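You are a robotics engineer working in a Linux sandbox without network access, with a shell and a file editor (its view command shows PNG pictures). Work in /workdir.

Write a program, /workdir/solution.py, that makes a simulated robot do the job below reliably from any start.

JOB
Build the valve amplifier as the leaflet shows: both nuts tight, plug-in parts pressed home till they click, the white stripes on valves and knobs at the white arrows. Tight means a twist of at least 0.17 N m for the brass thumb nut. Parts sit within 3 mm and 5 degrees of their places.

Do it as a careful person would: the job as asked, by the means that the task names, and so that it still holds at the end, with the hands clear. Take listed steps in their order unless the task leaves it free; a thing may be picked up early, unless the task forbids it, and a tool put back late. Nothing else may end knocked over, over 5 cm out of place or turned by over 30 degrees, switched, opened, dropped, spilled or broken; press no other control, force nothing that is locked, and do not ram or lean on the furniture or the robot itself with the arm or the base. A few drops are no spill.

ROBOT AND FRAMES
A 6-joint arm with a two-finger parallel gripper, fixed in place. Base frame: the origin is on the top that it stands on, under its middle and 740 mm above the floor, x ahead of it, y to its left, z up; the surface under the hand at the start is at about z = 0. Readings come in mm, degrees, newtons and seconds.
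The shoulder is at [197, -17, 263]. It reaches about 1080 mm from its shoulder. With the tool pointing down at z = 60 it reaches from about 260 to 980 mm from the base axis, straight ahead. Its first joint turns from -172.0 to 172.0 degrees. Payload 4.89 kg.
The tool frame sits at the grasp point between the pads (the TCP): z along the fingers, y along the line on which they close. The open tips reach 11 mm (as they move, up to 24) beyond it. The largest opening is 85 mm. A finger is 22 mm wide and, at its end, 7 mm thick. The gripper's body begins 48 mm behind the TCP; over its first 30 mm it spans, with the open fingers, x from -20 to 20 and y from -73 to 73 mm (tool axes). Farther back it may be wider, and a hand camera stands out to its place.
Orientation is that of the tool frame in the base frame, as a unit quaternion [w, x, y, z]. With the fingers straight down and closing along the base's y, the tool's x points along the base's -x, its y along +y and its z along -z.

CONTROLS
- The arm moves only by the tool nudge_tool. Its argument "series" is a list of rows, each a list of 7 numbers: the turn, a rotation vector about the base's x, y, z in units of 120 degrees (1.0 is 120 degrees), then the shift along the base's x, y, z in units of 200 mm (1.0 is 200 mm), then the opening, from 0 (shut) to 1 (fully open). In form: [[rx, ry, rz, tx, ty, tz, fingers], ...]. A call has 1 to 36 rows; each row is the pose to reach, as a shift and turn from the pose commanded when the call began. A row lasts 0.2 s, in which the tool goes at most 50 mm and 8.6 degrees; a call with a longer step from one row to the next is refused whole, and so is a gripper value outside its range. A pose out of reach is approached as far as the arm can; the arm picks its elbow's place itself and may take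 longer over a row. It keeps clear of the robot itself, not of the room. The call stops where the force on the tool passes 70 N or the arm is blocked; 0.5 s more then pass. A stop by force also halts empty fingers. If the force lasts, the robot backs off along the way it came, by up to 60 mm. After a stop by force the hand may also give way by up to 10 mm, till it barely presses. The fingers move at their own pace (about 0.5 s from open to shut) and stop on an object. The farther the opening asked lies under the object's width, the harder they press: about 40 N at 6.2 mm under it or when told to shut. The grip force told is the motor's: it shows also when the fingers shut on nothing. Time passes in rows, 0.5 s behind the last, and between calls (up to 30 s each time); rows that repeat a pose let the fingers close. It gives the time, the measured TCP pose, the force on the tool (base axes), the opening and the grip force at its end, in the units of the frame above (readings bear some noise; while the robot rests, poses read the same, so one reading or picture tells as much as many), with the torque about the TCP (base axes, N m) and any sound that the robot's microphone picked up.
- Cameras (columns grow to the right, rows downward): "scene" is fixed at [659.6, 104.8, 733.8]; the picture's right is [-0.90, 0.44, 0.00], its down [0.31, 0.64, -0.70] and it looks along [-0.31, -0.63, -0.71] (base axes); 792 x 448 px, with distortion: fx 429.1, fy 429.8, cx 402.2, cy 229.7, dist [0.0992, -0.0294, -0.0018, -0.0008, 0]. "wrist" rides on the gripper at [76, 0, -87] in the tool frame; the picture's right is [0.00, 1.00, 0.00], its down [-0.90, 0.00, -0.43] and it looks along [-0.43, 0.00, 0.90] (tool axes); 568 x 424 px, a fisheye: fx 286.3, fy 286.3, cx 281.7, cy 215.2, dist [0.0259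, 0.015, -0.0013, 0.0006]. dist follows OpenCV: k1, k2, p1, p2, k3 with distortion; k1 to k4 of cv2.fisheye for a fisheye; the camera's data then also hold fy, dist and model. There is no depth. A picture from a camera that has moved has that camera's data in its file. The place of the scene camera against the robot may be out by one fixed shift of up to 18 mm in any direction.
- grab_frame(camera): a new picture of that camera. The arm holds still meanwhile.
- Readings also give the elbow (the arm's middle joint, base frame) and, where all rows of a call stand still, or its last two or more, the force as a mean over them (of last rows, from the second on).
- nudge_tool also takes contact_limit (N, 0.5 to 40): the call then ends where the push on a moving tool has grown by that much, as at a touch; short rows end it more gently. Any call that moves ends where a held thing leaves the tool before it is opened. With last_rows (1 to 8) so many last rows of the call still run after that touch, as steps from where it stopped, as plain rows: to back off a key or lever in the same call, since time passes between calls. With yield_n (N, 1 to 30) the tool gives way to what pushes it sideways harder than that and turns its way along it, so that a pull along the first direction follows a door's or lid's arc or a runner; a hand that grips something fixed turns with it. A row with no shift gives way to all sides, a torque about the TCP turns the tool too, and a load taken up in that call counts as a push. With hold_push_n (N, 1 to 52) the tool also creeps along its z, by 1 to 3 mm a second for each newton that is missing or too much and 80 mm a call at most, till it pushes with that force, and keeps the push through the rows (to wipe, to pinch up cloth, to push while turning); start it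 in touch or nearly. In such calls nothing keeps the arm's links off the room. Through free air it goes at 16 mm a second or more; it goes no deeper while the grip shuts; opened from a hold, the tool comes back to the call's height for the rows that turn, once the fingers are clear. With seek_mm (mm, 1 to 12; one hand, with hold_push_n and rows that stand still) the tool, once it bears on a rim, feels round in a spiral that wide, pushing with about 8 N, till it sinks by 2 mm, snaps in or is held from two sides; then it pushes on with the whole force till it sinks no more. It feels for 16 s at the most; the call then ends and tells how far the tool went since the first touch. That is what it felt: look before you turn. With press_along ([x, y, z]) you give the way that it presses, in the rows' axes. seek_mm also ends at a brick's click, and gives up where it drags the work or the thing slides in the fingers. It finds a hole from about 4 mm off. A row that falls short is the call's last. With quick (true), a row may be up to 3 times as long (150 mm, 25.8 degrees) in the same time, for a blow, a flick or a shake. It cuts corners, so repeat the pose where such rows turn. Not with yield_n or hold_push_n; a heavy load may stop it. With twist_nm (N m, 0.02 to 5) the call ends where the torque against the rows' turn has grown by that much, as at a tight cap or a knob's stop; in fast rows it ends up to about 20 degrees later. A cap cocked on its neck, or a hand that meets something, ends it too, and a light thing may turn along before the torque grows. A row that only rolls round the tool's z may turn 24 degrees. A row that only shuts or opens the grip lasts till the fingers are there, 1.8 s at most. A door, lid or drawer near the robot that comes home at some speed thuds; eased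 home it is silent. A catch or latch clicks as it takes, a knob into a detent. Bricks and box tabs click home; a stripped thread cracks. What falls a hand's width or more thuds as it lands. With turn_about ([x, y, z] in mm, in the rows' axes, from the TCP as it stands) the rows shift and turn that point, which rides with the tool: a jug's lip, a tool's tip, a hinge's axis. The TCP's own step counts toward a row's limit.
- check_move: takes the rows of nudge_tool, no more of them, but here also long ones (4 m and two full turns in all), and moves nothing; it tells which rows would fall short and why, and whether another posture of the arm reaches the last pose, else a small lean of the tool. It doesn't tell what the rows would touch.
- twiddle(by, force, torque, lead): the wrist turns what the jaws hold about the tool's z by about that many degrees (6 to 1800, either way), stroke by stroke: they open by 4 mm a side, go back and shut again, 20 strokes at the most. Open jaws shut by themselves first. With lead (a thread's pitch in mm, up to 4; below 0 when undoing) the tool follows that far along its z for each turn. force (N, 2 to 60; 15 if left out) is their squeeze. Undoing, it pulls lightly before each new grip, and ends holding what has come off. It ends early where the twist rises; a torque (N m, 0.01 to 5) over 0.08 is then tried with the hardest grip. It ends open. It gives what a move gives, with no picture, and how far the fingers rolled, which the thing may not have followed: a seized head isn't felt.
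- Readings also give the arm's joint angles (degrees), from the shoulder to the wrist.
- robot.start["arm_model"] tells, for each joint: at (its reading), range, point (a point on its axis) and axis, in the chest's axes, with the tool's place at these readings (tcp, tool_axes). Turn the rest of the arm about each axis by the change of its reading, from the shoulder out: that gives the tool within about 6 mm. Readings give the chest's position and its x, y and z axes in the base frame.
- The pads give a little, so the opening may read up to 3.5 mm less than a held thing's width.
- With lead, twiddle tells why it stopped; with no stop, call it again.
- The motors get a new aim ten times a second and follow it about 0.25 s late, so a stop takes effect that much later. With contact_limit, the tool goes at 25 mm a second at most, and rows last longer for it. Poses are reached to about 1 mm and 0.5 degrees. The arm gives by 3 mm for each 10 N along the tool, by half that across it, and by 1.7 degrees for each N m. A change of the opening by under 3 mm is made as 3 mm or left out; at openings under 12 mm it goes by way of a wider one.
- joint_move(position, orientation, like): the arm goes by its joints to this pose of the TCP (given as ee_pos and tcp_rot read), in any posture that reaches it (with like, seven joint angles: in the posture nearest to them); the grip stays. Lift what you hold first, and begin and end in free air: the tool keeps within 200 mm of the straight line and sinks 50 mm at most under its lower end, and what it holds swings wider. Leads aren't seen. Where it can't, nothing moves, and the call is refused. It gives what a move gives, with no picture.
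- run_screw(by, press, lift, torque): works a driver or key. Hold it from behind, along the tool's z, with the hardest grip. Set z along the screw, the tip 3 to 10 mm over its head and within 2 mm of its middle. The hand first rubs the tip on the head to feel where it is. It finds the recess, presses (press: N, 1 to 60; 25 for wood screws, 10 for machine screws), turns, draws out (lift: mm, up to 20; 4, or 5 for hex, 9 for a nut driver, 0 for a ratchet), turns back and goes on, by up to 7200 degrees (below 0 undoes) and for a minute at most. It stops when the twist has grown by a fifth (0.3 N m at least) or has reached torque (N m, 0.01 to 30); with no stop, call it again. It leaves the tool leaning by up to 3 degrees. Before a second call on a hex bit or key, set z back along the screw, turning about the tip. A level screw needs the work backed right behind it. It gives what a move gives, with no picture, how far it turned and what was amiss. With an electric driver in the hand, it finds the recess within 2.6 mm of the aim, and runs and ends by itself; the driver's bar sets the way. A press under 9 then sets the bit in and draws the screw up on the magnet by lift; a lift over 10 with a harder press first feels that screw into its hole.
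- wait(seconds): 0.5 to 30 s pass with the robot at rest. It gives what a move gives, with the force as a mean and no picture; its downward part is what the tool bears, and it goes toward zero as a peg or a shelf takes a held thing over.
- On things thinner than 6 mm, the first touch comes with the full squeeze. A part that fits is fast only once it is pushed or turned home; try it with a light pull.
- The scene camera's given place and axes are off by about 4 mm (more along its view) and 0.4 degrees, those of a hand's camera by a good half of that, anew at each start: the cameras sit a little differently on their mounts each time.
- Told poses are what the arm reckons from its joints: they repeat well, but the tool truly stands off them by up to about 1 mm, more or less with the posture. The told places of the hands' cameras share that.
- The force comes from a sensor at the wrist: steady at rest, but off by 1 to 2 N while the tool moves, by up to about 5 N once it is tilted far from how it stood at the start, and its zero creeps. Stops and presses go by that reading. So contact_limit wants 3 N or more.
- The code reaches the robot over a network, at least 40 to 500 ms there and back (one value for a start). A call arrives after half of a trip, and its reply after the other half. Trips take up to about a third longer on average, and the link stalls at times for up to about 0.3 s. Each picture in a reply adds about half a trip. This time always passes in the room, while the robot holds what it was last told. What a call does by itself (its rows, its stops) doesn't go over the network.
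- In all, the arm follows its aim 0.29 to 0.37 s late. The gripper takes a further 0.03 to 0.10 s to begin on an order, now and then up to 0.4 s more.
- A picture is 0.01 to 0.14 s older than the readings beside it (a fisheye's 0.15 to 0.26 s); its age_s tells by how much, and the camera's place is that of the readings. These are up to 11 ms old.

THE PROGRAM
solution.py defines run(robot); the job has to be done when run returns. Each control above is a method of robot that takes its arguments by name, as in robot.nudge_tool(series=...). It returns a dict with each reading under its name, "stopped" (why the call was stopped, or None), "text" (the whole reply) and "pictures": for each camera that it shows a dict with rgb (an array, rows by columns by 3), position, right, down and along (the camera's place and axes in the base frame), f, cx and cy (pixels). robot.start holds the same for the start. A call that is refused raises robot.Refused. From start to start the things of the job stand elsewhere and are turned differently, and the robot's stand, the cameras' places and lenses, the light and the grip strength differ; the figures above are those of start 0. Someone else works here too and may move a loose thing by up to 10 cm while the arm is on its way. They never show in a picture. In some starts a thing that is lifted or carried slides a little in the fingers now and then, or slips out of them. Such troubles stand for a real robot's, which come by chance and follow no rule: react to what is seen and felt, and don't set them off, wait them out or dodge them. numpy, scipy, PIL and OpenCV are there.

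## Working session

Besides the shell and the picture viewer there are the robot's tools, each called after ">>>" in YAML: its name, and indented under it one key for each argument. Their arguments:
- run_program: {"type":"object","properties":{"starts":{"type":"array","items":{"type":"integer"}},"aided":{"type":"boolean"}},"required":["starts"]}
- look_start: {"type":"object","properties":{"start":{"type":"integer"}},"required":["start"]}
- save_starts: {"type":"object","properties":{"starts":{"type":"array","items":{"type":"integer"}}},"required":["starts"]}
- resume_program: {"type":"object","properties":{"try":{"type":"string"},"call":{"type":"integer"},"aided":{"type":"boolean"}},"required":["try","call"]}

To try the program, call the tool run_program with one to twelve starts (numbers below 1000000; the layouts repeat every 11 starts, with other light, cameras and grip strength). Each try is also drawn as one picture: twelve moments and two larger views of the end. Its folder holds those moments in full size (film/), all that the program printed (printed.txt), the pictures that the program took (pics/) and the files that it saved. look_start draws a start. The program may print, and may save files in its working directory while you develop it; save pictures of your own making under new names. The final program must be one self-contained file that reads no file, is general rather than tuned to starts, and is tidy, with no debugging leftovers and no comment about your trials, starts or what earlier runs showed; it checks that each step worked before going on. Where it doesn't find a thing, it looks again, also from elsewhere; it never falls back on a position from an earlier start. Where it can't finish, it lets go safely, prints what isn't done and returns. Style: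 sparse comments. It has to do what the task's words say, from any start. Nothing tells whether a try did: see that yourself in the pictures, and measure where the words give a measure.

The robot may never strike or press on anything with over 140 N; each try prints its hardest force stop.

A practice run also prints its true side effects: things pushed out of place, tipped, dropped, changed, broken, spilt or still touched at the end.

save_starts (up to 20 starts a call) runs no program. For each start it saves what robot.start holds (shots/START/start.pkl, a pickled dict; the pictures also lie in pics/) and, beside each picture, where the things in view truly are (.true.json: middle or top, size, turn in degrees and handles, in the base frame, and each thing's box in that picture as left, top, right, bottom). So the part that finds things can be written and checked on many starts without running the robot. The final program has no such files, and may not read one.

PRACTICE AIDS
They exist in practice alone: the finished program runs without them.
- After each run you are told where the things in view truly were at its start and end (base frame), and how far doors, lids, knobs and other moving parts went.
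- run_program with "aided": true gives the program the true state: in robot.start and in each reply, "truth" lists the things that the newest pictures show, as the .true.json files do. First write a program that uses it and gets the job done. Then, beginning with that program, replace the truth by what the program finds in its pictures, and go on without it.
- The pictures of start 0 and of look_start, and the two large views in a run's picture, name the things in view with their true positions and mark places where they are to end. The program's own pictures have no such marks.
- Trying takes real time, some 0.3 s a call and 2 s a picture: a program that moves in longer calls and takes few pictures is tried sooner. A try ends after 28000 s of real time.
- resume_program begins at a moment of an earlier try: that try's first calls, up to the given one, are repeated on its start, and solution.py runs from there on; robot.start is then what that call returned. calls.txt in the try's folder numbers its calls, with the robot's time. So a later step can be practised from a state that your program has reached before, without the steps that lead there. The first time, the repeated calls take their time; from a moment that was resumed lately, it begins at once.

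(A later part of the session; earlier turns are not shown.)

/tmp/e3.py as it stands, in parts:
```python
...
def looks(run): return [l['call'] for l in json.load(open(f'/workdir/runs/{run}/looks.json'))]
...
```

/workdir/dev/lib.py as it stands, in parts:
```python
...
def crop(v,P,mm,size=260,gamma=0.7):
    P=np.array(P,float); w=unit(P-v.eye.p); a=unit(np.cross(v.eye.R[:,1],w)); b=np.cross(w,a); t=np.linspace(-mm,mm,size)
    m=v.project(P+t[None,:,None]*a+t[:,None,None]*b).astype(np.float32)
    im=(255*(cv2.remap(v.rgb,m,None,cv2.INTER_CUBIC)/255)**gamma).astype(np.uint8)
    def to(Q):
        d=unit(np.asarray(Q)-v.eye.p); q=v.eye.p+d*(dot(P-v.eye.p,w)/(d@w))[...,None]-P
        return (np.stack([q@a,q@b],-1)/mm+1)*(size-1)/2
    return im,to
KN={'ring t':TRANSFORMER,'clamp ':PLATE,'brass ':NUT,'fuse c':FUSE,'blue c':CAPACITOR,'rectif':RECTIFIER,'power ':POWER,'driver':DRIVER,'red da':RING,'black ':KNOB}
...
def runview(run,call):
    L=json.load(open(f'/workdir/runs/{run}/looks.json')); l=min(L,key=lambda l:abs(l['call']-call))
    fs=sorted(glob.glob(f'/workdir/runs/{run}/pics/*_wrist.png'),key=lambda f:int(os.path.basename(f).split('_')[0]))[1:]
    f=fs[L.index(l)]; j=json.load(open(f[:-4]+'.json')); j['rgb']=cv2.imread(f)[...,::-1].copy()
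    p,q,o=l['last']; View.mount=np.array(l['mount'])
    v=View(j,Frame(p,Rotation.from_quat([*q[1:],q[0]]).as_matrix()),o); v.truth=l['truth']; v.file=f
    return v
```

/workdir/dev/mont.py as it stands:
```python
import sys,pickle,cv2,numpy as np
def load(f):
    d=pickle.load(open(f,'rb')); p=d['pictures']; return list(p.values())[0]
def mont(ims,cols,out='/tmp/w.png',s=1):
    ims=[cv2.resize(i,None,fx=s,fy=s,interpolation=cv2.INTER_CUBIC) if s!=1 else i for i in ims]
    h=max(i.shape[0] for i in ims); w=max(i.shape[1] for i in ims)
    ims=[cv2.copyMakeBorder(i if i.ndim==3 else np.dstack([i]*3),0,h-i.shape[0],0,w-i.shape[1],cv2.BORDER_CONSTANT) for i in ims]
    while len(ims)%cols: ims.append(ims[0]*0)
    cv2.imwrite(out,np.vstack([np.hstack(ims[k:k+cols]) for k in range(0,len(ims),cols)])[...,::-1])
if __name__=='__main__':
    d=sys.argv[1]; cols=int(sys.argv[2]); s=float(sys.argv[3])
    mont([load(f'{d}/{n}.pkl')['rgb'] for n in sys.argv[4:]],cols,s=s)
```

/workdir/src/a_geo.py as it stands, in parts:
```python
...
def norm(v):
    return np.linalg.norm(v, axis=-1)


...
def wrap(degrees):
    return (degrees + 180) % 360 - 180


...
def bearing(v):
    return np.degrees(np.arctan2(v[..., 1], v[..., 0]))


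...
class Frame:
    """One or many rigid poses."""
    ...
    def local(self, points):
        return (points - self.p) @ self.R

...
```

```bash
cd /workdir; grep -v "rival\|busy\|  at \|local\|hold\|twiddle" runs/017_start13/log.txt | cut -c1-230 | awk '/IN thumb/{c++} c>=2' | head -70
```

```text
771s #262 IN thumb nut -0.50 
775s #266 after <thumb [649.9 258.1 102.7] s0.0 T[-0.9 -1.1  1.3]> [-0.17 -0.35 -1.26] 0.70 None want y 85.99
783s #270 study <fuse  [ 38.5 245.   13.9] s5.6 ax[ 0.  0. -1.]> [5.2, 5.3]
783s #270 plan False 19.28 [  15.   -110.     -3.     15.     90.     18.99] 13 [785.05  89.78   7.9 ] [ 11.53  41.27 148.87 122.27  65.18   9.69] [  2.36  52.    83.06 139.61 109.5   76.58]
783s #271 check: would fall short: row 12, 13, 14, 15, 16, 17, 18, 19, 20, 21, 22 (row 12: the arm would meet the robot's body; short by 3.0 mm and 4.0 degrees; another posture of the arm reaches the last pose)
783s #271 plan False 19.35 [ 30.   148.    -2.    20.    90.    18.78] 13 [792.25  89.78   7.9 ] [ 92.05  23.46 148.11 153.23 116.69 126.43] [ 10.95  71.16  48.14  84.29 139.69 -47.43]
790s #275 near <fuse  [ 39.5 244.   13.9] s5.6 ax[ 0.  0. -1.]> [ 1.05 -1.02  0.  ] 4.12 0.55
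800s #281 grip 15.60 [-2.9 -0.6 -0.3] [-0.29 -0.43 -0.41]
817s #288 set down 1.05 [-0.6  0.5 -1.7]
831s #295 study <fuse  [789.8  77.6   8.4] s4.2 ax[-0.27 -0.96 -0.01]> [4.3, 3.6]
835s #297 study <fuse  [789.8  77.6   8.3] s3.9 ax[-0.27 -0.96 -0.  ]> [4.4, 3.7, 2.8]
835s #297 plan False 14.26 [180. 110.   1.  27.  90.  14.] 13 [802.55  76.35   7.9 ] [  1.38  54.48  73.59 122.06 108.97 -72.05] [-4.11 58.76 60.6  99.4  91.41 -3.87]
847s #302 near <fuse  [789.4  76.8   8.3] s3.9 ax[-0.27 -0.96 -0.  ]> [-0.39 -0.84  0.  ] 3.32 0.57
854s #306 grip 15.60 [ 0.4  0.  -1. ] [0.14 0.11 0.35]
868s #312 set down 0.53 [ 2.4 -0.6  0.8]
880s #319 study <fuse  [789.   77.3   8. ] s3.6 ax[-1.    0.01 -0.01]> [3.8, 3.0]
890s #322 study <fuse  [789.   77.3   8.2] s3.8 ax[-1.    0.01 -0.03]> [3.7, 3.2, 3.6]
890s #322 plan False 14.00 [180.   110.     2.    25.    90.    13.98] 13 [802.55  76.35   7.9 ] [ -4.12  58.    62.37 102.17  91.11  -3.36] [-4.1  59.11 60.04 99.2  91.4  -3.86]
898s #326 near <fuse  [788.5  76.8   8.2] s3.8 ax[-1.    0.01 -0.03]> [-0.49 -0.51  0.  ] 2.87 0.60
907s #331 grip 15.60 [ 2.1 -0.1 -0.4] [ 0.08 -0.17 -0.22]
918s #337 set down 0.10 [ 2.7 -0.4 -0.3]
931s #344 study <fuse  [788.9  76.8   8.3] s3.8 ax[-1.    0.   -0.03]> [3.7, 3.4]
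941s #347 study <fuse  [789.   76.8   8.2] s3.9 ax[-1.    0.   -0.04]> [3.7, 3.4, 3.7]
941s #347 plan False 13.95 [180.   110.     2.    25.    90.    13.93] 13 [802.55  76.35   7.9 ] [ -4.13  57.72  62.99 102.99  91.24  -3.87] [-4.1  59.11 60.04 99.2  91.4  -3.86]
949s #351 near <fuse  [788.4  76.6   8.2] s3.9 ax[-1.    0.   -0.04]> [-0.59 -0.15  0.  ] 3.17 0.50
960s #357 grip 15.60 [ 2.3 -0.3 -1.2] [-0.67 -0.72 -0.02]
971s #363 set down -0.03 [ 2.9 -0.7 -0.3]
983s #370 study <fuse  [789.   76.5   8.7] s3.7 ax[-1.    0.02 -0.03]> [3.8, 3.2]
994s #373 study <fuse  [788.9  76.5   8.8] s3.9 ax[-1.    0.02 -0.05]> [3.8, 3.3, 3.7]
994s #373 plan False 13.88 [180.   110.     2.    24.    90.    13.86] 13 [802.55  76.35   7.9 ] [ -4.23  57.43  63.52 103.78  90.97  -3.15] [-4.1  59.25 59.76 99.05 91.4  -3.85]
1001s #377 near <fuse  [788.2  76.1   8.8] s3.9 ax[-1.    0.02 -0.05]> [-0.74 -0.38  0.  ] 3.11 0.41
1012s #383 grip 15.60 [ 2.4 -0.5 -1.1] [ 0.23 -0.23  0.5 ]
1023s #389 set down 0.29 [ 2.5 -0.4 -0.3]
1035s #396 study <fuse  [788.8  77.1   8.2] s3.6 ax[-1.    0.02 -0.03]> [3.6, 3.2]
1045s #399 study <fuse  [788.9  77.    8.2] s3.7 ax[-1.    0.01 -0.03]> [3.7, 3.2, 3.5]
1045s #399 plan False 13.99 [180.   110.     2.    25.    90.    13.97] 13 [802.55  76.35   7.9 ] [ -4.15  57.91  62.56 102.39  91.09  -3.35] [-4.1  59.11 60.04 99.2  91.4  -3.86]
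1053s #403 near <fuse  [788.2  76.9   8.2] s3.7 ax[-1.    0.01 -0.03]> [-0.74 -0.1   0.  ] 3.29 0.50
1061s #407 grip 15.60 [ 2.2 -0.7 -1.2] [-0.34  0.04 -0.06]
1072s #413 set down -0.27 [ 2.4 -0.9 -0.2]
1085s #420 study <fuse  [789.4  77.    8.1] s3.6 ax[-1.    0.01  0.01]> [3.8, 2.9]
1095s #423 study <fuse  [789.5  76.9   8.5] s3.7 ax[-1.    0.02 -0.03]> [3.8, 3.1, 3.4]
1095s #423 plan False 14.02 [180. 110.   2.  25.  90.  14.] 13 [802.55  76.35   7.9 ] [ -4.2   58.16  61.99 101.74  90.96  -2.89] [-4.1  59.11 60.04 99.2  91.4  -3.86]
1103s #427 near <fuse  [789.1  77.    8.5] s3.7 ax[-1.    0.02 -0.03]> [-0.41  0.06  0.  ] 2.96 0.53
1113s #433 grip 16.10 [ 2.5 -0.7 -0.8] [ 0.22  0.12 -0.22]
1124s #439 set down -0.10 [ 2.6 -0.3  0.3]
1136s #446 study <fuse  [789.1  77.1   8.3] s3.6 ax[-1.  0. -0.]> [3.7, 3.0]
1147s #449 study <fuse  [789.2  77.1   8.5] s3.8 ax[-1.    0.01 -0.05]> [3.7, 3.2, 3.5]
1147s #449 plan False 13.88 [180.   110.     2.    24.    90.    13.85] 13 [802.55  76.35   7.9 ] [ -4.17  57.47  63.49 103.84  91.02  -3.3 ] [-4.1  59.25 59.76 99.05 91.4  -3.85]
1154s #453 near <fuse  [788.4  76.7   8.5] s3.8 ax[-1.    0.01 -0.05]> [-0.82 -0.32  0.  ] 3.18 0.57
1164s #459 grip 15.60 [ 2.4 -0.8 -1.2] [0.49 0.34 0.12]
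1176s #465 set down 0.08 [ 2.7 -0.6 -0.2]
1188s #472 study <fuse  [788.9  77.3   8.5] s3.5 ax[-1.   -0.01  0.02]> [3.6, 3.0]
1198s #475 study <fuse  [788.9  77.5   8.1] s3.6 ax[-1.    0.01 -0.  ]> [3.5, 3.0, 3.4]
1198s #475 plan False 14.03 [180. 110.   1.  27.  90.  14.] 13 [802.55  76.35   7.9 ] [-4.07 58.68 60.74 99.63 91.26 -3.5 ] [-4.11 58.76 60.6  99.4  91.41 -3.87]
1206s #479 near <fuse  [788.5  77.1   8.1] s3.6 ax[-1.    0.01 -0.  ]> [-0.4  -0.38  0.  ] 3.15 0.61
1216s #485 grip 15.60 [ 2.4 -0.4 -0.7] [ 0.36  0.08 -0.17]
1228s #491 set down -0.15 [ 2.6 -0.8  0. ]
1240s #498 study <fuse  [789.4  77.1   8.5] s3.8 ax[-1.    0.02 -0.02]> [3.9, 3.2]
1250s #501 study <fuse  [789.5  77.1   8.5] s3.8 ax[-1.    0.01 -0.03]> [3.9, 3.2, 3.5]
1250s #501 plan False 14.01 [180.   110.     2.    25.    90.    13.98] 13 [802.55  76.35   7.9 ] [ -4.15  58.07  62.17 102.01  91.06  -3.23] [-4.1  59.11 60.04 99.2  91.4  -3.86]
1258s #505 near <fuse  [789.   76.8   8.5] s3.8 ax[-1.    0.01 -0.03]> [-0.5  -0.23  0.  ] 2.92 0.46
1269s #511 grip 16.10 [ 2.7 -0.8 -1. ] [0.22 0.51 0.2 ]
1280s #517 set down -0.52 [ 3.  -0.7  0. ]
1292s #524 study <fuse  [789.1  81.2   8.5] s3.8 ax[-1.    0.02 -0.01]> [3.8, 3.4]
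1303s #527 study <fuse  [789.   81.2   8.5] s3.9 ax[-1.    0.02 -0.02]> [3.8, 3.4, 3.6]
1303s #527 plan False 14.02 [180. 110.   1.  27.  90.  14.] 13 [802.55  76.35   7.9 ] [ -3.9   58.17  61.75 100.92  90.87  -2.53] [-4.11 58.76 60.6  99.4  91.41 -3.87]
1311s #531 near <fuse  [788.9  80.9   8.5] s3.9 ax[-1.    0.02 -0.02]> [-0.15 -0.28  0.  ] 3.14 0.52
1319s #536 grip 16.10 [ 2.4 -0.3 -0.9] [0.01 0.05 0.03]
1330s #542 set down 0.14 [ 2.7 -0.8 -0.2]
1343s #549 study <fuse  [788.6  82.5   8.3] s3.7 ax[-1.    0.03 -0.05]> [3.6, 3.3]
```

```bash
cd /workdir && grep -v "rival\|busy\|twiddle" runs/017_start8/log.txt | cut -c1-250 | awk '/IN capac/{c++} c>=2' | head -150
```

```text
790s #328 IN capacitor -0.40 snap
794s #332 after <capac [ 450.5 -583.6   81.1] s0.0 T[-0.5 -0.4 -0.1]> [-0.01  0.13  0.59] 0.62 None want y 86.00
802s #336 study <recti [217.7 -46.2  16.2] s3.9 ax[ 0.15  0.99 -0.01]> [4.0, 3.2]
805s #338 study <recti [217.7 -46.3  16.2] s4.0 ax[ 0.14  0.99 -0.01]> [4.0, 3.3, 3.7]
805s #338 plan False 9.75 [ 22.5  -32.     5.    39.     0.     9.22] 13 [ 231.54 -724.21    0.  ] [  5.17  38.65 154.05 153.39 141.41 -69.59] [-86.31  47.   103.57 182.52  91.95   3.13]
816s #343 near <recti [217.9 -47.4  16.2] s4.0 ax[ 0.14  0.99 -0.01]> [ 0.11 -1.08  0.  ] 3.87 0.68
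826s #349 grip 30.50 [-0.5 -0.3  3.3] [-0.22 -0.65  0.03]
840s #355 hold <recti [ 232.3 -723.7   69.4] s4.0 ax[-0.01  0.    1.  ]> change [-0.19  0.29 -0.  ]
843s #356 set down -1.31 [ 0.4 -0.2  2. ]
854s #363 study <recti [ 220.8 -687.5   15.4] s2.1 ax[-0.    1.   -0.04]> [2.0, 1.9]
866s #369 hunt [ 231.54 -724.21   52.2 ] <recti [ 219.9 -669.3   15.1] s4.3 ax[-0.02  1.   -0.01]>
874s #373 study <recti [ 220.2 -670.    14. ] s4.2 ax[-0.02  1.   -0.03]> [4.5, 3.6]
878s #375 study <recti [ 220.3 -669.7   14.5] s4.4 ax[-0.02  1.   -0.01]> [4.4, 3.7, 4.4]
878s #375 plan False 6.34 [180.    52.     5.    42.     0.     3.47] 13 [ 231.54 -724.21    0.  ] [-87.49  51.11 112.42 202.39  90.73   0.9 ] [-73.57  70.73  40.54  77.54 132.25 -45.21]
888s #379 near <recti [ 220.5 -672.1   14.5] s4.4 ax[-0.02  1.   -0.01]> [ 0.2  -2.42  0.  ] 3.08 0.36
897s #385 grip 30.80 [ 0.3 -0.2  2.2] [ 0.1   0.01 -0.06]
907s #390 hold <recti [ 231.3 -723.8   70.6] s4.4 ax[-0.    0.01  1.  ]> change [-0.5   0.12  0.  ]
910s #391 set down -0.72 [ 0.6 -3.   3. ]
925s #398 study <recti [ 233.3 -725.8   52.2] s3.9> [3.7, 3.8]
925s #398 stripe -101.35
925s #398 plan True 0.56 [45.  0.  0. 62.  0.  0.] 13 [ 411.66 -522.89   59.  ] [-86.92  47.27  77.54 124.8   90.   149.43] [-68.36  29.65  99.16 128.81  90.   -19.36]
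933s #403 near <recti [ 232.8 -724.8   52.2] s3.9> [-0.51  0.93  0.  ] 3.19 0.50
942s #409 grip 30.00 [ 0.3 -0.4  1. ] [ 0.3  -0.36  0.23]
952s #414 local [0.1 0.2 0. ] 0.29 0.96
954s #416 hold <recti [ 412.2 -523.   137.7] s3.9 ax[ 0. -0.  1.]> change [ 0.09 -0.37  0.  ]
954s #416 local [0.31 0.49 0.  ] 0.59 0.88
960s #420   at [ 0.09 -0.13 -1.4 ] [ 0.7 -0.3  2. ]  STOP
960s #420   at [ 0.09 -0.13 -1.4 ] [ 0.7 -0.3  2. ]  STOP
960s #420   at [ 0.09 -0.13 -1.4 ] [ 0.7 -0.3  2. ]  STOP
963s #421 IN rectifier 0.00 snap
967s #425 after <recti [ 411.5 -523.1  112.5] s0.0> [-0.19 -0.19  1.28] 0.48 None want y 86.00
975s #429 study <power [ 181.2 -201.8   52.1] s3.9 T[-0.2 -0.2 -0.1] y-5> [3.5, 4.0]
975s #429 stripe -4.77
975s #429 plan True 6.89 [  0.   -32.    -5.09  59.83   0.     0.  ] 13 [ 340.53 -507.89   59.  ] [-63.43   8.01 149.35 139.36 116.91 125.68] [-68.59  26.21 126.8  182.45 103.14  21.94]
982s #433 near <power [ 179.9 -201.9   52.1] s3.9 T[ 1.1 -0.1 -0.1] y-5> [-1.21 -0.11  0.  ] 4.06 0.42
991s #439 grip 28.80 [ 1.3 -1.4  1.8] [-0.03 -0.   -0.13]
999s #443 local [-0.06  0.39  0.04] 0.36 0.90
1001s #445 hold <power [ 340.7 -508.2  131.8] s3.9 T[ 0.3  0.2 -0.8] y76 t1> change [ 0.34 -0.34 -0.  ]
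1001s #445 local [-0.1   0.71  0.06] 0.67 0.78
1006s #449   at [-5.92 -0.05 -9.63] [ 0.3 -0.1  1.9]  STOP
1009s #450   at [-1.15 -0.51 -0.93] [0.3 0.  3.2]  STOP
1009s #450   at [-1.15 -0.51 -0.93] [0.3 0.  3.2]  STOP
1012s #451 IN power valve -0.00 snap
1016s #455 after <power [ 340.6 -508.1  106.3] s0.0 T[ 0.4  0.1 -1.3] y76> [ 0.06 -0.2   1.17] 0.53 -10.68 want y 86.00
1023s #458 look failed [  70.82 -326.67  182.04] None
1024s #460 study <power [  70.7 -257.9   14.3] s4.4 ax[-1.   -0.03 -0.04] T[ 0.3 -0.1  0.7] y5 t92> [4.3, 3.8]
1029s #462 study <power [  70.6 -258.1   14.5] s4.7 ax[-1.   -0.03 -0.04] T[0.4 0.1 0.5] y5 t92> [4.3, 3.8, 4.7]
1029s #462 plan False 16.76 [ -22.5 -102.    -2.    48.    90.    16.5] 13 [ 231.54 -678.06   16.  ] [-102.66   18.62  146.01  145.32  105.05   75.17] [-86.81  48.6   89.32 149.9   90.66   3.12]
1029s #463 check: would fall short: row 7 (row 7: the arm would meet the robot's body; short by 12.0 mm and 0.0 degrees; no clear posture reaches the last pose from here; it does with the tool turned by [15.0, 2.0, -2.
1029s #463 plan False 17.32 [157.5  110.     0.    48.    90.    16.97] 13 [ 231.54 -770.36   16.  ] [-96.76  20.24 145.57 146.47 110.93 -99.51] [-87.37  61.14  54.29  95.45  89.1    2.47]
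1029s #464 check: would fall short: row 16 (row 16: the arm would meet the robot's body; short by 16.0 mm and 0.0 degrees; no clear posture reaches the last pose from here; it does with the tool turned by [10.0, 12.0, 
1029s #464 plan False 17.41 [157.5   92.     4.    15.    90.    16.63] 13 [ 231.54 -770.36   16.  ] [-104.76   17.22  145.71  141.26   96.15 -106.33] [-87.2   55.44  69.3  122.74  89.9    2.8 ]
1029s #465 check: would fall short: row 16 (row 16: the arm would meet the robot's body; short by 12.0 mm and 0.0 degrees; no clear posture reaches the last pose from here; it does with the tool turned by [10.0, 10.0, 
1029s #465 plan False 18.41 [ -22.5  -124.      2.     51.     90.     17.38] 13 [ 219.6  -679.63   16.  ] [-87.55  24.9  144.35 146.99 121.64  89.56] [-89.96  50.29 103.23 186.61  81.7  -12.49]
1029s #466 check: would fall short: row 6 (row 6: the arm would meet the robot's body; short by 25.0 mm and 0.0 degrees; no clear posture reaches the last pose from here; it does with the tool turned by [13.0, 4.0, -7.
1029s #466 plan False 20.27 [157.5  132.    -4.    54.    90.    18.13] 13 [ 198.91 -756.84   16.  ] [-83.03  28.06 143.37 145.95 127.81 -85.19] [-95.63  67.28  45.62  78.06  64.88  31.37]
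1029s #467 check: would fall short: row 17 (row 17: the arm would meet the robot's body; short by 33.0 mm and 0.0 degrees; no clear posture reaches the last pose from here; it does with the tool turned by [11.0, 4.0, -
1029s #467 plan False 27.04 [-22.5  -82.    -2.    15.    90.    17.02] 13 [ 231.54 -678.06   16.  ] [-112.21   16.67  145.57  137.54   89.66   66.95] [-87.07  50.82  77.08 119.91  89.59   2.9 ]
1029s #468 check: would fall short: row 6, 7, 8, 9 (row 6: the arm would meet the robot's body; short by 15.0 mm and 8.0 degrees; no clear posture reaches the last pose from here; it does with the tool turned by [15.0,
1029s #468 plan False 28.59 [150.    92.     2.    45.    90.    20.42] 7 [ 231.54 -770.36   16.  ] [-107.72   20.58  140.2   132.26   99.64 -108.31] [-87.09  51.88  76.31 126.19  89.9    2.91]
1044s #473 near <power [  70.8 -257.8   14.5] s4.7 ax[-1.   -0.03 -0.04] T[ 0.2 -0.2  0.5] y5 t92> [0.14 0.25 0.  ] 4.63 0.38
1053s #479 grip 28.00 [-0.4 -1.2  0.5] [-0.4  -0.38 -0.74]
1062s #484 hold <power [ 231.3 -724.2   33.6] s4.7 ax[ 0.  1. -0.] T[-0.3  0.2 -2.6] y-89 t93> change [ 0.   -0.   -1.98]
1065s #485 set down -0.11 [ 0.3 -0.8  1.4]
1076s #492 study <power [ 231.3 -723.8   15. ] s4.8 ax[ 0.    1.   -0.05] T[-0.3 -0.2  0. ] y-89 t92> [4.0, 5.1]
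1085s #495 study <power [ 231.1 -724.4   15.4] s4.9 ax[-0.01  1.   -0.04] T[-0.1  0.4 -0.4] y-89 t92> [4.0, 5.0, 4.8]
1085s #495 plan False 12.72 [180.   92.    8.   45.   90.   12.7] 13 [ 231.54 -770.36   16.  ] [-87.09  51.72  78.56 130.48  90.01   2.5 ] [-87.09  52.4   76.35 126.75  89.9    2.91]
1093s #499 near <power [ 231.2 -723.9   15.4] s4.9 ax[-0.01  1.   -0.04] T[-0.2 -0.1 -0.4] y-89 t92> [0.15 0.42 0.  ] 3.84 0.50
1099s #503 grip 28.00 [-0.5 -0.3  1.2] [-0.22 -0.18 -0.26]
1106s #508 hold <power [ 231.7 -724.9   33.9] s4.9 ax[ 0.01  1.   -0.  ] T[ 0.3 -0.1  0.1] y-90 t90> change [0.04 0.09 0.  ]
1109s #509 set down 0.29 [ 0.2 -0.5  1.6]
1120s #516 study <power [ 232.1 -724.3   14.7] s4.7 ax[-0.    1.   -0.06] T[-1.1  0.3  0.3] y-89 t92> [4.1, 5.0]
1130s #519 study <power [ 231.3 -724.6   15.8] s4.6 ax[-0.01  1.   -0.05] T[-0.3  0.6 -0.8] y-89 t92> [3.6, 4.8, 4.5]
1130s #519 plan False 12.72 [180.   92.    8.   45.   90.   12.7] 13 [ 231.54 -770.36   16.  ] [-87.06  51.47  79.3  131.78  90.04   2.35] [-87.09  52.4   76.35 126.75  89.9    2.91]
1137s #523 near <power [ 231.  -724.1   15.8] s4.6 ax[-0.01  1.   -0.05] T[ 0.   0.1 -0.8] y-89 t92> [-0.31  0.55  0.  ] 3.84 0.46
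1146s #529 grip 28.00 [-0.2 -0.6  2.2] [-1.2  -0.05  0.12]
1153s #534 hold <power [ 232.1 -724.6   34. ] s4.6 ax[-0.  1. -0.] T[-0.1 -0.4 -0. ] y-90 t89> change [-0.14  0.28 -0.  ]
1156s #535 set down 1.21 [-0.7 -1.3  1.2]
1167s #542 study <power [ 230.9 -724.3   14.9] s4.6 ax[ 0.01  1.   -0.06] T[0.1 0.3 1.1] y-89 t92> [3.8, 5.0]
1176s #545 study <power [ 230.  -724.4   16.3] s4.8 ax[-0.01  1.   -0.03] T[ 1.   0.4 -0.3] y-89 t92> [3.9, 4.9, 4.8]
1176s #545 plan False 12.72 [180.   92.    8.   45.   90.   12.7] 13 [ 231.54 -770.36   16.  ] [-87.17  51.72  78.3  129.9   90.     2.08] [-87.09  52.4   76.35 126.75  89.9    2.91]
1184s #549 near <power [ 230.4 -724.8   16.3] s4.8 ax[-0.01  1.   -0.03] T[ 0.6  0.8 -0.3] y-89 t92> [ 0.39 -0.44  0.  ] 3.67 0.47
1192s #555 grip 28.00 [ 0.  -0.4  1.5] [-0.81 -0.01  0.95]
1199s #560 hold <power [ 231.1 -723.8   34.1] s4.8 ax[ 0.01  1.   -0.  ] T[-0.1  0.8 -1.1] y-91 t90> change [-0.04  0.01 -0.  ]
1202s #561 set down 0.88 [ 0.2 -0.5  2.6]
1214s #568 study <power [ 232.5 -722.8   14.7] s4.8 ax[-0.    1.   -0.06] T[-0.5 -0.2  0.3] y-89 t92> [3.9, 5.2]
1223s #571 study <power [ 232.2 -723.2   15.2] s4.8 ax[-0.01  1.   -0.06] T[-0.2  0.2 -0.2] y-89 t92> [3.8, 5.3, 4.5]
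1223s #571 plan False 12.72 [180.   92.    8.   45.   90.   12.7] 13 [ 231.54 -770.36   16.  ] [-86.98  51.3   79.89 132.53  90.06   2.73] [-87.09  52.4   76.35 126.75  89.9    2.91]
1231s #575 near <power [ 232.  -723.    15.2] s4.8 ax[-0.01  1.   -0.06] T[-0.   0.  -0.2] y-89 t92> [-0.13  0.13  0.  ] 3.75 0.43
1237s #579 grip 28.00 [-0.1 -0.2  2. ] [ 0.15 -0.21  0.1 ]
1244s #584 hold <power [ 231.6 -724.3   33.4] s4.8 ax[ 0.01  1.   -0.  ] T[-0.6  0.3 -2.4] y-91 t88> change [ 0.    0.   -4.21]
1247s #585 set down -0.57 [-0.1 -0.6  2.4]
1258s #592 study <power [ 231.4 -722.9   14.6] s4.5 ax[ 0.01  1.   -0.06] T[-0.4 -0.1  0.4] y-89 t92> [3.7, 4.9]
1267s #595 study <power [ 230.6 -723.4   16.1] s4.6 ax[-0.01  1.   -0.03] T[ 0.4  0.4 -1.1] y-89 t92> [3.6, 4.8, 4.8]
1267s #595 plan False 12.72 [180.   92.    8.   45.   90.   12.7] 13 [ 231.54 -770.36   16.  ] [-87.12  51.69  78.37 129.84  89.99   2.23] [-87.09  52.4   76.35 126.75  89.9    2.91]
1274s #599 near <power [ 231.3 -723.3   16.1] s4.6 ax[-0.01  1.   -0.03] T[-0.3  0.3 -1.1] y-89 t92> [0.64 0.16 0.  ] 3.71 0.48
1283s #605 grip 28.00 [ 0.  -0.6  1.4] [0.3  1.05 0.72]
1290s #610 hold <power [ 231.2 -724.9   33.3] s4.6 ax[-0.01  1.   -0.  ] T[-0.2 -0.1 -0.3] y-90 t90> change [ 0.08 -0.05  0.  ]
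1292s #611 set down 0.77 [ 0.6 -1.   1.7]
1304s #618 study <power [ 232.2 -723.7   14.6] s4.6 ax[ 0.02  1.   -0.06] T[-0.2 -0.3  0.4] y-90 t92> [3.7, 5.1]
1313s #621 study <power [ 231.4 -724.6   15.9] s4.7 ax[-0.    1.   -0.04] T[ 0.6  0.6 -0.9] y-90 t92> [3.5, 4.9, 4.9]
1313s #621 plan False 12.72 [180.   92.    8.   45.   90.   12.7] 13 [ 231.54 -770.36   16.  ] [-87.06  51.76  78.35 130.17  90.     2.77] [-87.09  52.4   76.35 126.75  89.9    2.91]
1320s #625 near <power [ 231.3 -724.2   15.9] s4.7 ax[-0.    1.   -0.04] T[ 0.7  0.2 -0.9] y-90 t92> [-0.16  0.39  0.  ] 3.57 0.47
1329s #631 grip 28.00 [ 0.2 -0.6  1.3] [ 0.14  0.13 -0.21]
1335s #636 hold <power [ 231.1 -724.1   34.2] s4.7 ax[-0.  1. -0.] T[-0.1  0.1 -0.2] y-90 t90> change [ 0.1  -0.14 -0.  ]
1339s #637 set down 0.63 [ 0.1 -0.3  1.8]
1350s #644 study <power [ 231.5 -724.2   14.5] s4.7 ax[ 0.01  1.   -0.06] T[-0.5  0.2  0.5] y-90 t92> [4.0, 5.1]
1359s #647 study <power [ 230.9 -724.6   15.4] s4.8 ax[ 0.    1.   -0.03] T[ 0.1  0.6 -0.4] y-90 t92> [3.8, 5.0, 4.9]
1359s #647 plan False 12.72 [180.   92.    8.   45.   90.   12.7] 13 [ 231.54 -770.36   16.  ] [-87.1   51.82  78.29 130.07  90.     2.92] [-87.09  52.4   76.35 126.75  89.9    2.91]
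1367s #651 near <power [ 231.  -724.2   15.4] s4.8 ax[ 0.    1.   -0.03] T[-0.   0.2 -0.4] y-90 t92> [0.12 0.4  0.  ] 3.71 0.52
1376s #657 grip 28.00 [ 0.2 -1.   1.6] [ 0.38  0.12 -0.04]
1382s #662 hold <power [ 231.8 -725.1   33.2] s4.8 ax[-0.  1. -0.] T[ 0.2  0.1 -0.2] y-90 t90> change [ 0.02 -0.02  0.  ]
1385s #663 set down 0.16 [-0.3 -1.2  1.8]
1397s #670 study <power [ 232.3 -723.8   14.5] s4.7 ax[ 0.01  1.   -0.05] T[-0.3 -0.2  0.5] y-90 t92> [3.8, 5.2]
1406s #673 study <power [ 231.8 -724.5   15.3] s4.8 ax[ 0.    1.   -0.04] T[ 0.2  0.5 -0.3] y-90 t92> [3.7, 5.1, 4.7]
1406s #673 plan False 12.72 [180.   92.    8.   45.   90.   12.7] 13 [ 231.54 -770.36   16.  ] [-87.03  51.71  78.68 130.76  90.02   3.1 ] [-87.09  52.4   76.35 126.75  89.9    2.91]
1414s #677 near <power [ 232.  -723.9   15.3] s4.8 ax[ 0.    1.   -0.04] T[ 0.  -0.1 -0.3] y-90 t92> [0.17 0.57 0.  ] 3.88 0.51
1422s #682 grip 28.00 [-0.4 -0.5  1.2] [ 0.35  0.11 -0.05]
1428s #687 hold <power [ 231.3 -725.    33.8] s4.8 ax[-0.01  1.   -0.  ] T[-0.3 -0.   0.2] y-90 t90> change [ 0.09  0.15 -0.  ]
1431s #688 set down 0.27 [ 0.1 -1.   2.1]
1442s #695 study <power [ 231.9 -724.    14.6] s4.6 ax[ 0.01  1.   -0.05] T[0.1 0.  0.4] y-90 t92> [3.7, 5.2]
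1452s #698 study <power [ 231.5 -724.5   15.3] s4.8 ax[ 0.    1.   -0.04] T[ 0.5  0.5 -0.3] y-90 t92> [3.6, 5.2, 4.9]
1452s #698 plan False 12.72 [180.   92.    8.   45.   90.   12.7] 13 [ 231.54 -770.36   16.  ] [-87.05  51.67  78.8  130.94  90.03   3.03] [-87.09  52.4   76.35 126.75  89.9    2.91]
1459s #702 near <power [ 231.9 -724.2   15.3] s4.8 ax[ 0.    1.   -0.04] T[ 0.1  0.2 -0.3] y-90 t92> [0.44 0.22 0.  ] 3.96 0.55
1468s #708 grip 28.00 [ 0.1 -0.8  1.1] [-0.11 -0.37  0.17]
1474s #713 hold <power [ 231.4 -725.1   33.3] s4.8 ax[ 0.  1. -0.] T[ 0.6  0.1 -0.3] y-91 t90> change [ 0.04 -0.03 -0.  ]
1477s #714 set down 0.27 [ 0.  -0.7  1.5]
1488s #721 study <power [ 231.7 -724.3   14.4] s4.6 ax[ 0.    1.   -0.05] T[0.3 0.3 0.6] y-89 t92> [3.7, 5.2]
1498s #724 study <power [ 231.3 -724.7   15.2] s4.9 ax[-0.    1.   -0.04] T[ 0.7  0.7 -0.2] y-89 t92> [3.8, 5.1, 4.8]
1498s #724 plan False 12.72 [180.   92.    8.   45.   90.   12.7] 13 [ 231.54 -770.36   16.  ] [-87.06  51.7   78.75 130.93  90.02   2.87] [-87.09  52.4   76.35 126.75  89.9    2.91]
1505s #728 near <power [ 231.5 -724.3   15.2] s4.9 ax[-0.    1.   -0.04] T[ 0.5  0.3 -0.2] y-89 t92> [0.23 0.38 0.  ] 3.78 0.56
1514s #734 grip 28.00 [-0.1 -1.2  1.5] [-0.33  0.04  0.29]
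1520s #739 hold <power [ 231.  -725.    34.1] s4.9 ax[ 0.  1. -0.] T[-0.  -0.  -0.1] y-90 t90> change [-0.    0.07 -0.  ]
1524s #740 set down -0.27 [-0.3 -1.2  2.1]
1535s #747 study <power [ 231.3 -724.    14.6] s4.5 ax[ 0.    1.   -0.05] T[-0.3 -0.   0.4] y-90 t92> [3.7, 4.9]
1544s #750 study <power [ 230.8 -724.2   15.5] s4.6 ax[ 0.    1.   -0.05] T[ 0.2  0.2 -0.5] y-90 t92> [3.7, 4.8, 4.4]
1544s #750 plan False 12.72 [180.   92.    8.   45.   90.   12.7] 13 [ 231.54 -770.36   16.  ] [-87.09  51.46  79.37 131.82  90.05   3.06] [-87.09  52.4   76.35 126.75  89.9    2.91]
1552s #754 near <power [ 230.6 -723.7   15.5] s4.6 ax[ 0.    1.   -0.05] T[ 0.4 -0.3 -0.5] y-90 t92> [-0.24  0.49  0.  ] 3.42 0.47
1561s #760 grip 28.00 [-0.5 -1.   1.2] [-0.09 -0.2  -0.11]
1567s #765 hold <power [ 231.2 -724.4   34.4] s4.6 ax[ 0.  1. -0.] T[-0.2 -0.6 -0.4] y-90 t89> change [ 0.    0.29 -0.  ]
1571s #766 set down 0.54 [-0.7 -0.7  1.6]
1578s #770 END cpu 121.73
```

```bash
cd /workdir && cat > /tmp/a1.py <<'EOF'
exec(open('/workdir/dev/lib.py').read())
def log(*a): pass
run='017_start8'
L=json.load(open(f'runs/{run}/looks.json'))
ims=[]
for l in L:
    if 425<l['call']<457 and l['truth']:
        p,q,o=l['last']; R=Rotation.from_quat([*q[1:],q[0]]).as_matrix()
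        for t in l['truth']:
            if 'power' in t['name'] and t['centre'][2]>40:
                print(l['call'],t,'tool y bearing',bearing(R[:,1]),p)
                v=runview(run,l['call']); ims.append(crop(v,np.array(t['centre'])-[0,0,20],45,300)[0])
for c in (343,355,360,363,390): ims.append(cv2.resize(runview(run,c).rgb,(300,300)))
mont(ims,4)
EOF
python3 /tmp/a1.py; sed -n 430,446p runs/017_start8/calls.txt | cut -c1-200; sed -n 352,362p runs/017_start8/calls.txt | cut -c1-200
```

```text
427 {'name': 'power valve', 'centre': [181.0, -202.0, 52.0], 'size': [32.0, 32.0, 92.0], 'yaw': 85.0, 'tilt': 0, 'foot_top_z': [6.0, 98.0]} tool y bearing -74.94299429080955 [237.6, -186.7, 163.1]
429 {'name': 'power valve', 'centre': [181.0, -202.0, 52.0], 'size': [32.0, 32.0, 92.0], 'yaw': 85.0, 'tilt': 0, 'foot_top_z': [6.0, 98.0]} tool y bearing -165.0789042545343 [195.0, -260.3, 163.7]
433 {'name': 'power valve', 'centre': [181.0, -202.0, 52.0], 'size': [32.0, 32.0, 92.0], 'yaw': 85.0, 'tilt': 0, 'foot_top_z': [6.0, 98.0]} tool y bearing -94.81700892152998 [213.6, -204.8, 126.6]
443 {'name': 'power valve', 'centre': [340.0, -508.0, 233.0], 'size': [32.0, 32.0, 92.0], 'yaw': 176.0, 'tilt': 0, 'foot_top_z': [187.0, 279.0]} tool y bearing -3.8642584918806406 [340.6, -500.9, 266.6]
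445 {'name': 'power valve', 'centre': [341.0, -508.0, 131.0], 'size': [32.0, 32.0, 92.0], 'yaw': 166.0, 'tilt': 1, 'foot_top_z': [85.0, 178.0]} tool y bearing -3.9729211566418043 [341.2, -500.7, 165.3]
455 {'name': 'power valve', 'centre': [341.0, -508.0, 105.0], 'size': [32.0, 32.0, 92.0], 'yaw': 166.0, 'tilt': 0, 'foot_top_z': [59.0, 151.0]} tool y bearing -3.6739681002956415 [343.2, -475.1, 211.8]
430 977.9 s check_move
431 980.8 s nudge_tool
432 982.0 s nudge_tool
433 982.1 s grab_frame
434 983.4 s nudge_tool
435 984.5 s nudge_tool
436 987.4 s nudge_tool
437 988.5 s nudge_tool
438 989.5 s nudge_tool
439 991.0 s nudge_tool
440 992.5 s nudge_tool
441 994.4 s nudge_tool
442 998.9 s nudge_tool
443 999.0 s grab_frame
444 1001.2 s nudge_tool
445 1001.3 s grab_frame
446 1002.8 s nudge_tool
352 834.4 s nudge_tool
353 837.7 s nudge_tool
354 839.8 s nudge_tool
355 839.8 s grab_frame
356 843.1 s nudge_tool
357 844.6 s nudge_tool
358 846.5 s nudge_tool
359 847.7 s nudge_tool
360 848.9 s nudge_tool
361 849.0 s grab_frame
362 854.3 s nudge_tool
```

View /tmp/w.png

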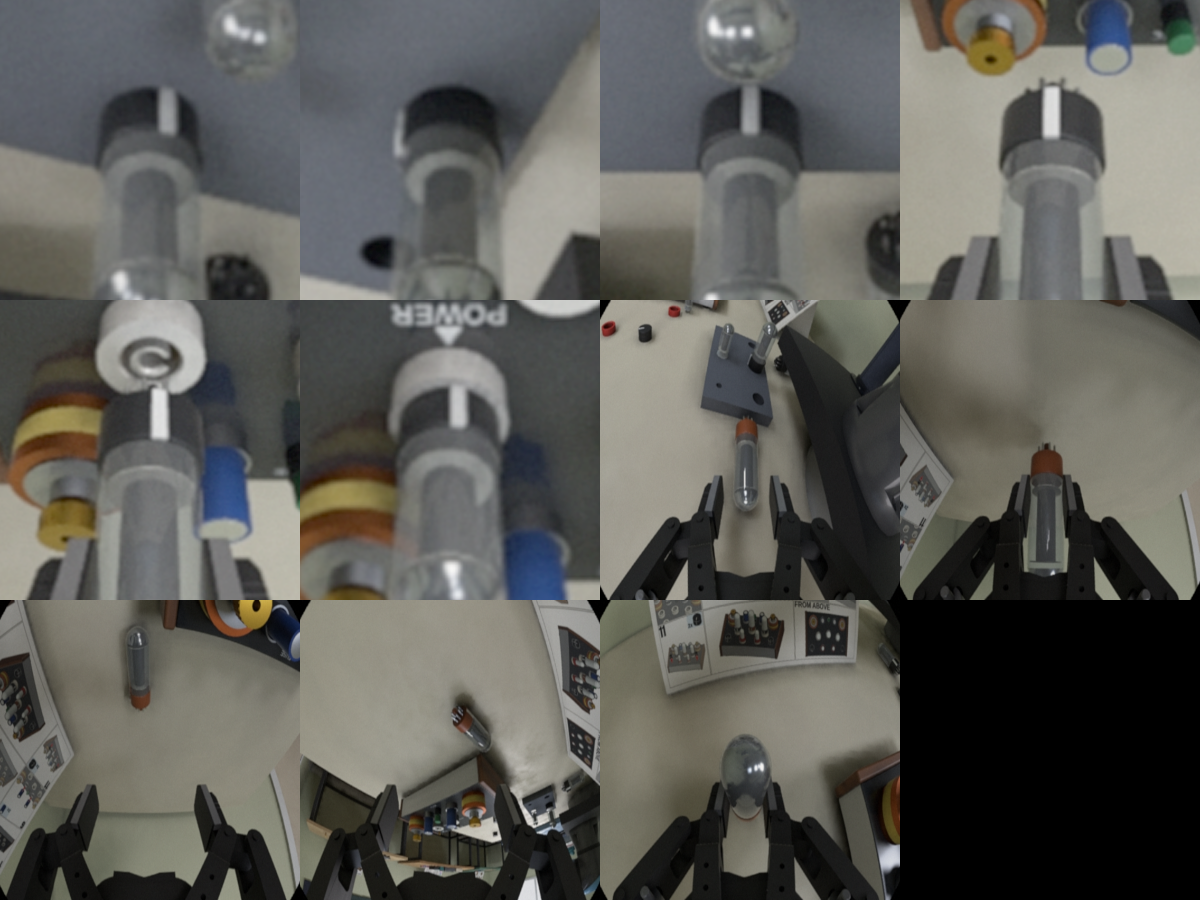

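```bash
cd /workdir && cat > /tmp/a2.py <<'EOF'
exec(open('/workdir/dev/lib.py').read())
for run in sys.argv[1:]:
    L=json.load(open(f'{run}/looks.json')); prev=None; out=[]; n=0
    for l in L:
        if not l['truth'] or not l['last']: continue
        p,q,o=l['last']; F=Frame(p,Rotation.from_quat([*q[1:],q[0]]).as_matrix())
        c=[t for t in l['truth'] if t['name'][:6] in KN and t['foot_top_z'][0]>15 and abs(F.local(np.array(t['centre']))[1])<4 and norm(np.array(t['centre'])-p)<50]
        if not c or o>62: prev=None; continue
        t=min(c,key=lambda t:norm(np.array(t['centre'])-p)); cur=(t['name'],F.local(np.array(t['centre'])),wrap(t['yaw']-bearing(F.R[:,1])),t['tilt'],l['call'])
        if prev and prev[0]==cur[0] and cur[4]-prev[4]<=2:
            n+=1
            d=F.R@(cur[1]-prev[1])
            if norm(d)>1.8 or abs(wrap(cur[2]-prev[2]))>2 or abs(cur[3]-prev[3])>1: print(run,cur[4],cur[0],d,round(wrap(cur[2]-prev[2]),1),prev[3],cur[3])
        elif cur[3] not in (0,1,90): print(run,cur[4],cur[0],'tilt',cur[3])
        prev=cur
    print(run,n)
EOF
python3 /tmp/a2.py runs/01[3457]_*; grep -h "SETBACK\|HEARD" runs/017_*/log.txt | cut -c1-200; grep -h "hold" runs/017_start[36]/log.txt | cut -c1-150 | grep "knob\|power\|recti\|t[2-9]"; grep -h "after\|stripe" runs/017_start[36]/log.txt | cut -c1-150 | grep "knob\|power\|recti\|stripe"
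```

```text
runs/013_start0 204 brass thumb nut tilt 2
runs/013_start0 207 brass thumb nut tilt 2
runs/013_start0 240 brass thumb nut tilt 2
runs/013_start0 329 brass thumb nut tilt 2
runs/013_start0 332 brass thumb nut tilt 2
runs/013_start0 0
runs/014_start0 0
runs/015_start10 15
runs/015_start13 6
runs/015_start3 5
runs/015_start8 8
runs/017_start13 6
runs/017_start3 536 power valve [-0.1   0.47 -4.11] -0.5 0 0
runs/017_start3 680 red damper ring tilt 180
runs/017_start3 15
runs/017_start6 273 brass thumb nut tilt 2
runs/017_start6 543 driver valve tilt 2
runs/017_start6 671 red damper ring [-0.95  0.18  0.3 ] 4.4 0 0
runs/017_start6 15
runs/017_start8 445 power valve [ 0.65 -0.07 -0.73] -9.9 0 1
runs/017_start8 9
334s #169 SETBACK the clamp plate has been moved | None [792.8  81.5  48.2]
1078s #481 SETBACK the power valve slipped out | stopped in row 4: the held thing left the tool; the commanded pose is now the measured one [   9.3 -255.7   56.3]
1360s #653 SETBACK the damper ring slipped out | stopped in row 5: the held thing left the tool; the commanded pose is now the measured one [ 103.  -637.   152.7]
112s #50 SETBACK the ring transformer has been moved | None [ 219.2 -786.2   58. ]
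221s #109 HEARD thud
221s #109 SETBACK the ring transformer slipped out | stopped in row 6: the held thing left the tool; the commanded pose is now the measured one [ 124.3 -770.6  156.1]
118s #53 SETBACK the ring transformer has been moved | None [ 509.7 -751.5   58.2]
839s #350 hold <recti [ 103.3 -637.4   34.1] s4.4 ax[ 0.25  0.97 -0.  ]> change [-0.    0.   -3.86]
898s #377 hold <recti [ 102.6 -636.8   71.2] s4.7> change [ 0.09 -0.23 -0.  ]
938s #400 hold <recti [ 302.1 -436.6  137.5] s4.0> change [0.36 0.31 0.  ]
996s #431 hold <power [ 102.7 -637.3   64.1] s4.3 T[ 0.3 -0.7  1.9] y-66 t1> change [ 0.23 -0.19 -0.  ]
1036s #455 hold <power [ 373.3 -452.3  131. ] s4.8 T[ 0.7 -0.7 -0. ] y-94> change [ 0.23  0.18 -0.  ]
1131s #512 hold <power [ 101.7 -636.9   64.3] s4.2 T[-0.7 -0.1  0.7] y-21> change [0.08 0.11 0.  ]
1171s #536 hold <power [ 230.6 -441.2  130.8] s4.8 T[ 0.4  0.2 -3.8] y-95> change [-0.    0.   -2.63]
1490s #735 hold <knob [ 412.7 -504.2   94.9] s6.7 ax[-0.  0.  1.] T[0.3 0.2 0.1] y-95> change [-0.06  0.15 -0.  ]
1536s #764 hold <knob [ 183.7 -488.5   95.1] s6.6 ax[-0.  0.  1.]> change [ 0.29  0.18 -0.  ]
639s #275 hold <thumb [ 194.7 -664.1  122. ] s5.1 ax[-0.  0.  1.] T[ 0.3  0.1 -0. ] t2> change [ 0.15 -0.01  0.  ]
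992s #398 hold <recti [ 463.  -478.1   69.9] s4.7> change [-0.07 -0.15 -0.  ]
1049s #426 hold <recti [ 242.  -557.8  137.4] s4.6> change [ 0.18 -0.19  0.  ]
1094s #455 hold <power [ 251.5 -485.8  131.7] s4.4 T[-0.5 -0.2 -0.7] y0> change [ 0.07 -0.09  0.  ]
1140s #482 hold <power [ 253.5 -629.9  130.8] s4.0 T[-0.5 -0.1 -0.8] y1> change [ 0.15 -0.02 -0.  ]
1252s #543 hold <drive [ 462.  -478.4   46.2] s5.3 T[-0.  -0.6 -0.2] t2> change [ 0.27 -0.63 -0.  ]
1536s #699 hold <knob [ 300.  -441.7   95.1] s6.6 ax[0.   0.01 1.  ] T[-0.  -0.3 -0.1] y2 t1> change [ 0.16  0.04 -0.  ]
1591s #730 hold <knob [ 305.2 -671.5   95. ] s6.7> change [-0.06 -0.11 -0.  ]
916s #386 stripe -172.74
951s #409 after <recti [ 302.6 -436.8  112.9] s0.0> [ 0.18 -0.2   1.73] 0.40 None want y -94.30
1011s #439 stripe -66.09
1048s #463 after <power [ 373.5 -451.7  105.8] s0.0 T[-0.5 -0.3 -0.8] y-94> [0.06 0.31 0.62] 0.56 None want y -94.30
1147s #520 stripe -21.00
1185s #546 after <power [ 229.8 -441.1  105.6] s0.0 T[ 0.2 -0.9 -0.6] y-95> [-0.1   0.09  0.47] 0.57 None want y -94.30
1464s #720 stripe 43.61
1504s #745 after <knob [ 412.8 -504.5   69.1] s0.0 T[ 0.2 -0.5  0.9] y-95> [-0.08 -0.2  -0.86] 0.61 -2.59 want y -94.14
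1513s #749 stripe 97.21
1551s #773 after <knob [ 183.5 -487.8   69.2] s0.0> [-0.02 -0.06 -0.76] 0.52 3.85 want y -94.14
1009s #406 stripe None
1019s #409 stripe -167.60
1064s #435 after <recti [ 242.6 -558.2  112.4] s0.0> [-0.2  -0.11  1.17] 0.39 None want y 1.09
1070s #439 stripe -3.04
1107s #462 after <power [ 251.1 -485.8  105.1] s0.0 T[-0.1  0.8 -0.1] y-1> [-0.3   0.06 -0.06] 0.63 None want y 1.09
1114s #466 stripe -5.78
1157s #492 after <power [ 254.1 -629.4  106.4] s0.0 T[-1.1  0.4 -1.4] y1> [-0.07  0.44  1.24] 0.50 0.05 want y 1.09
1512s #683 stripe 26.83
1556s #710 after <knob [ 300.9 -442.    68.3] s0.0 T[-0.9 -0.   1.7] y2> [ 0.33 -0.07 -1.74] 0.54 1.11 want y 1.09
1564s #714 stripe -107.35
1608s #740 after <knob [ 304.8 -671.9   68.2] s0.0> [-0.13  0.03 -1.81] 0.78 5.58 want y 1.09
```

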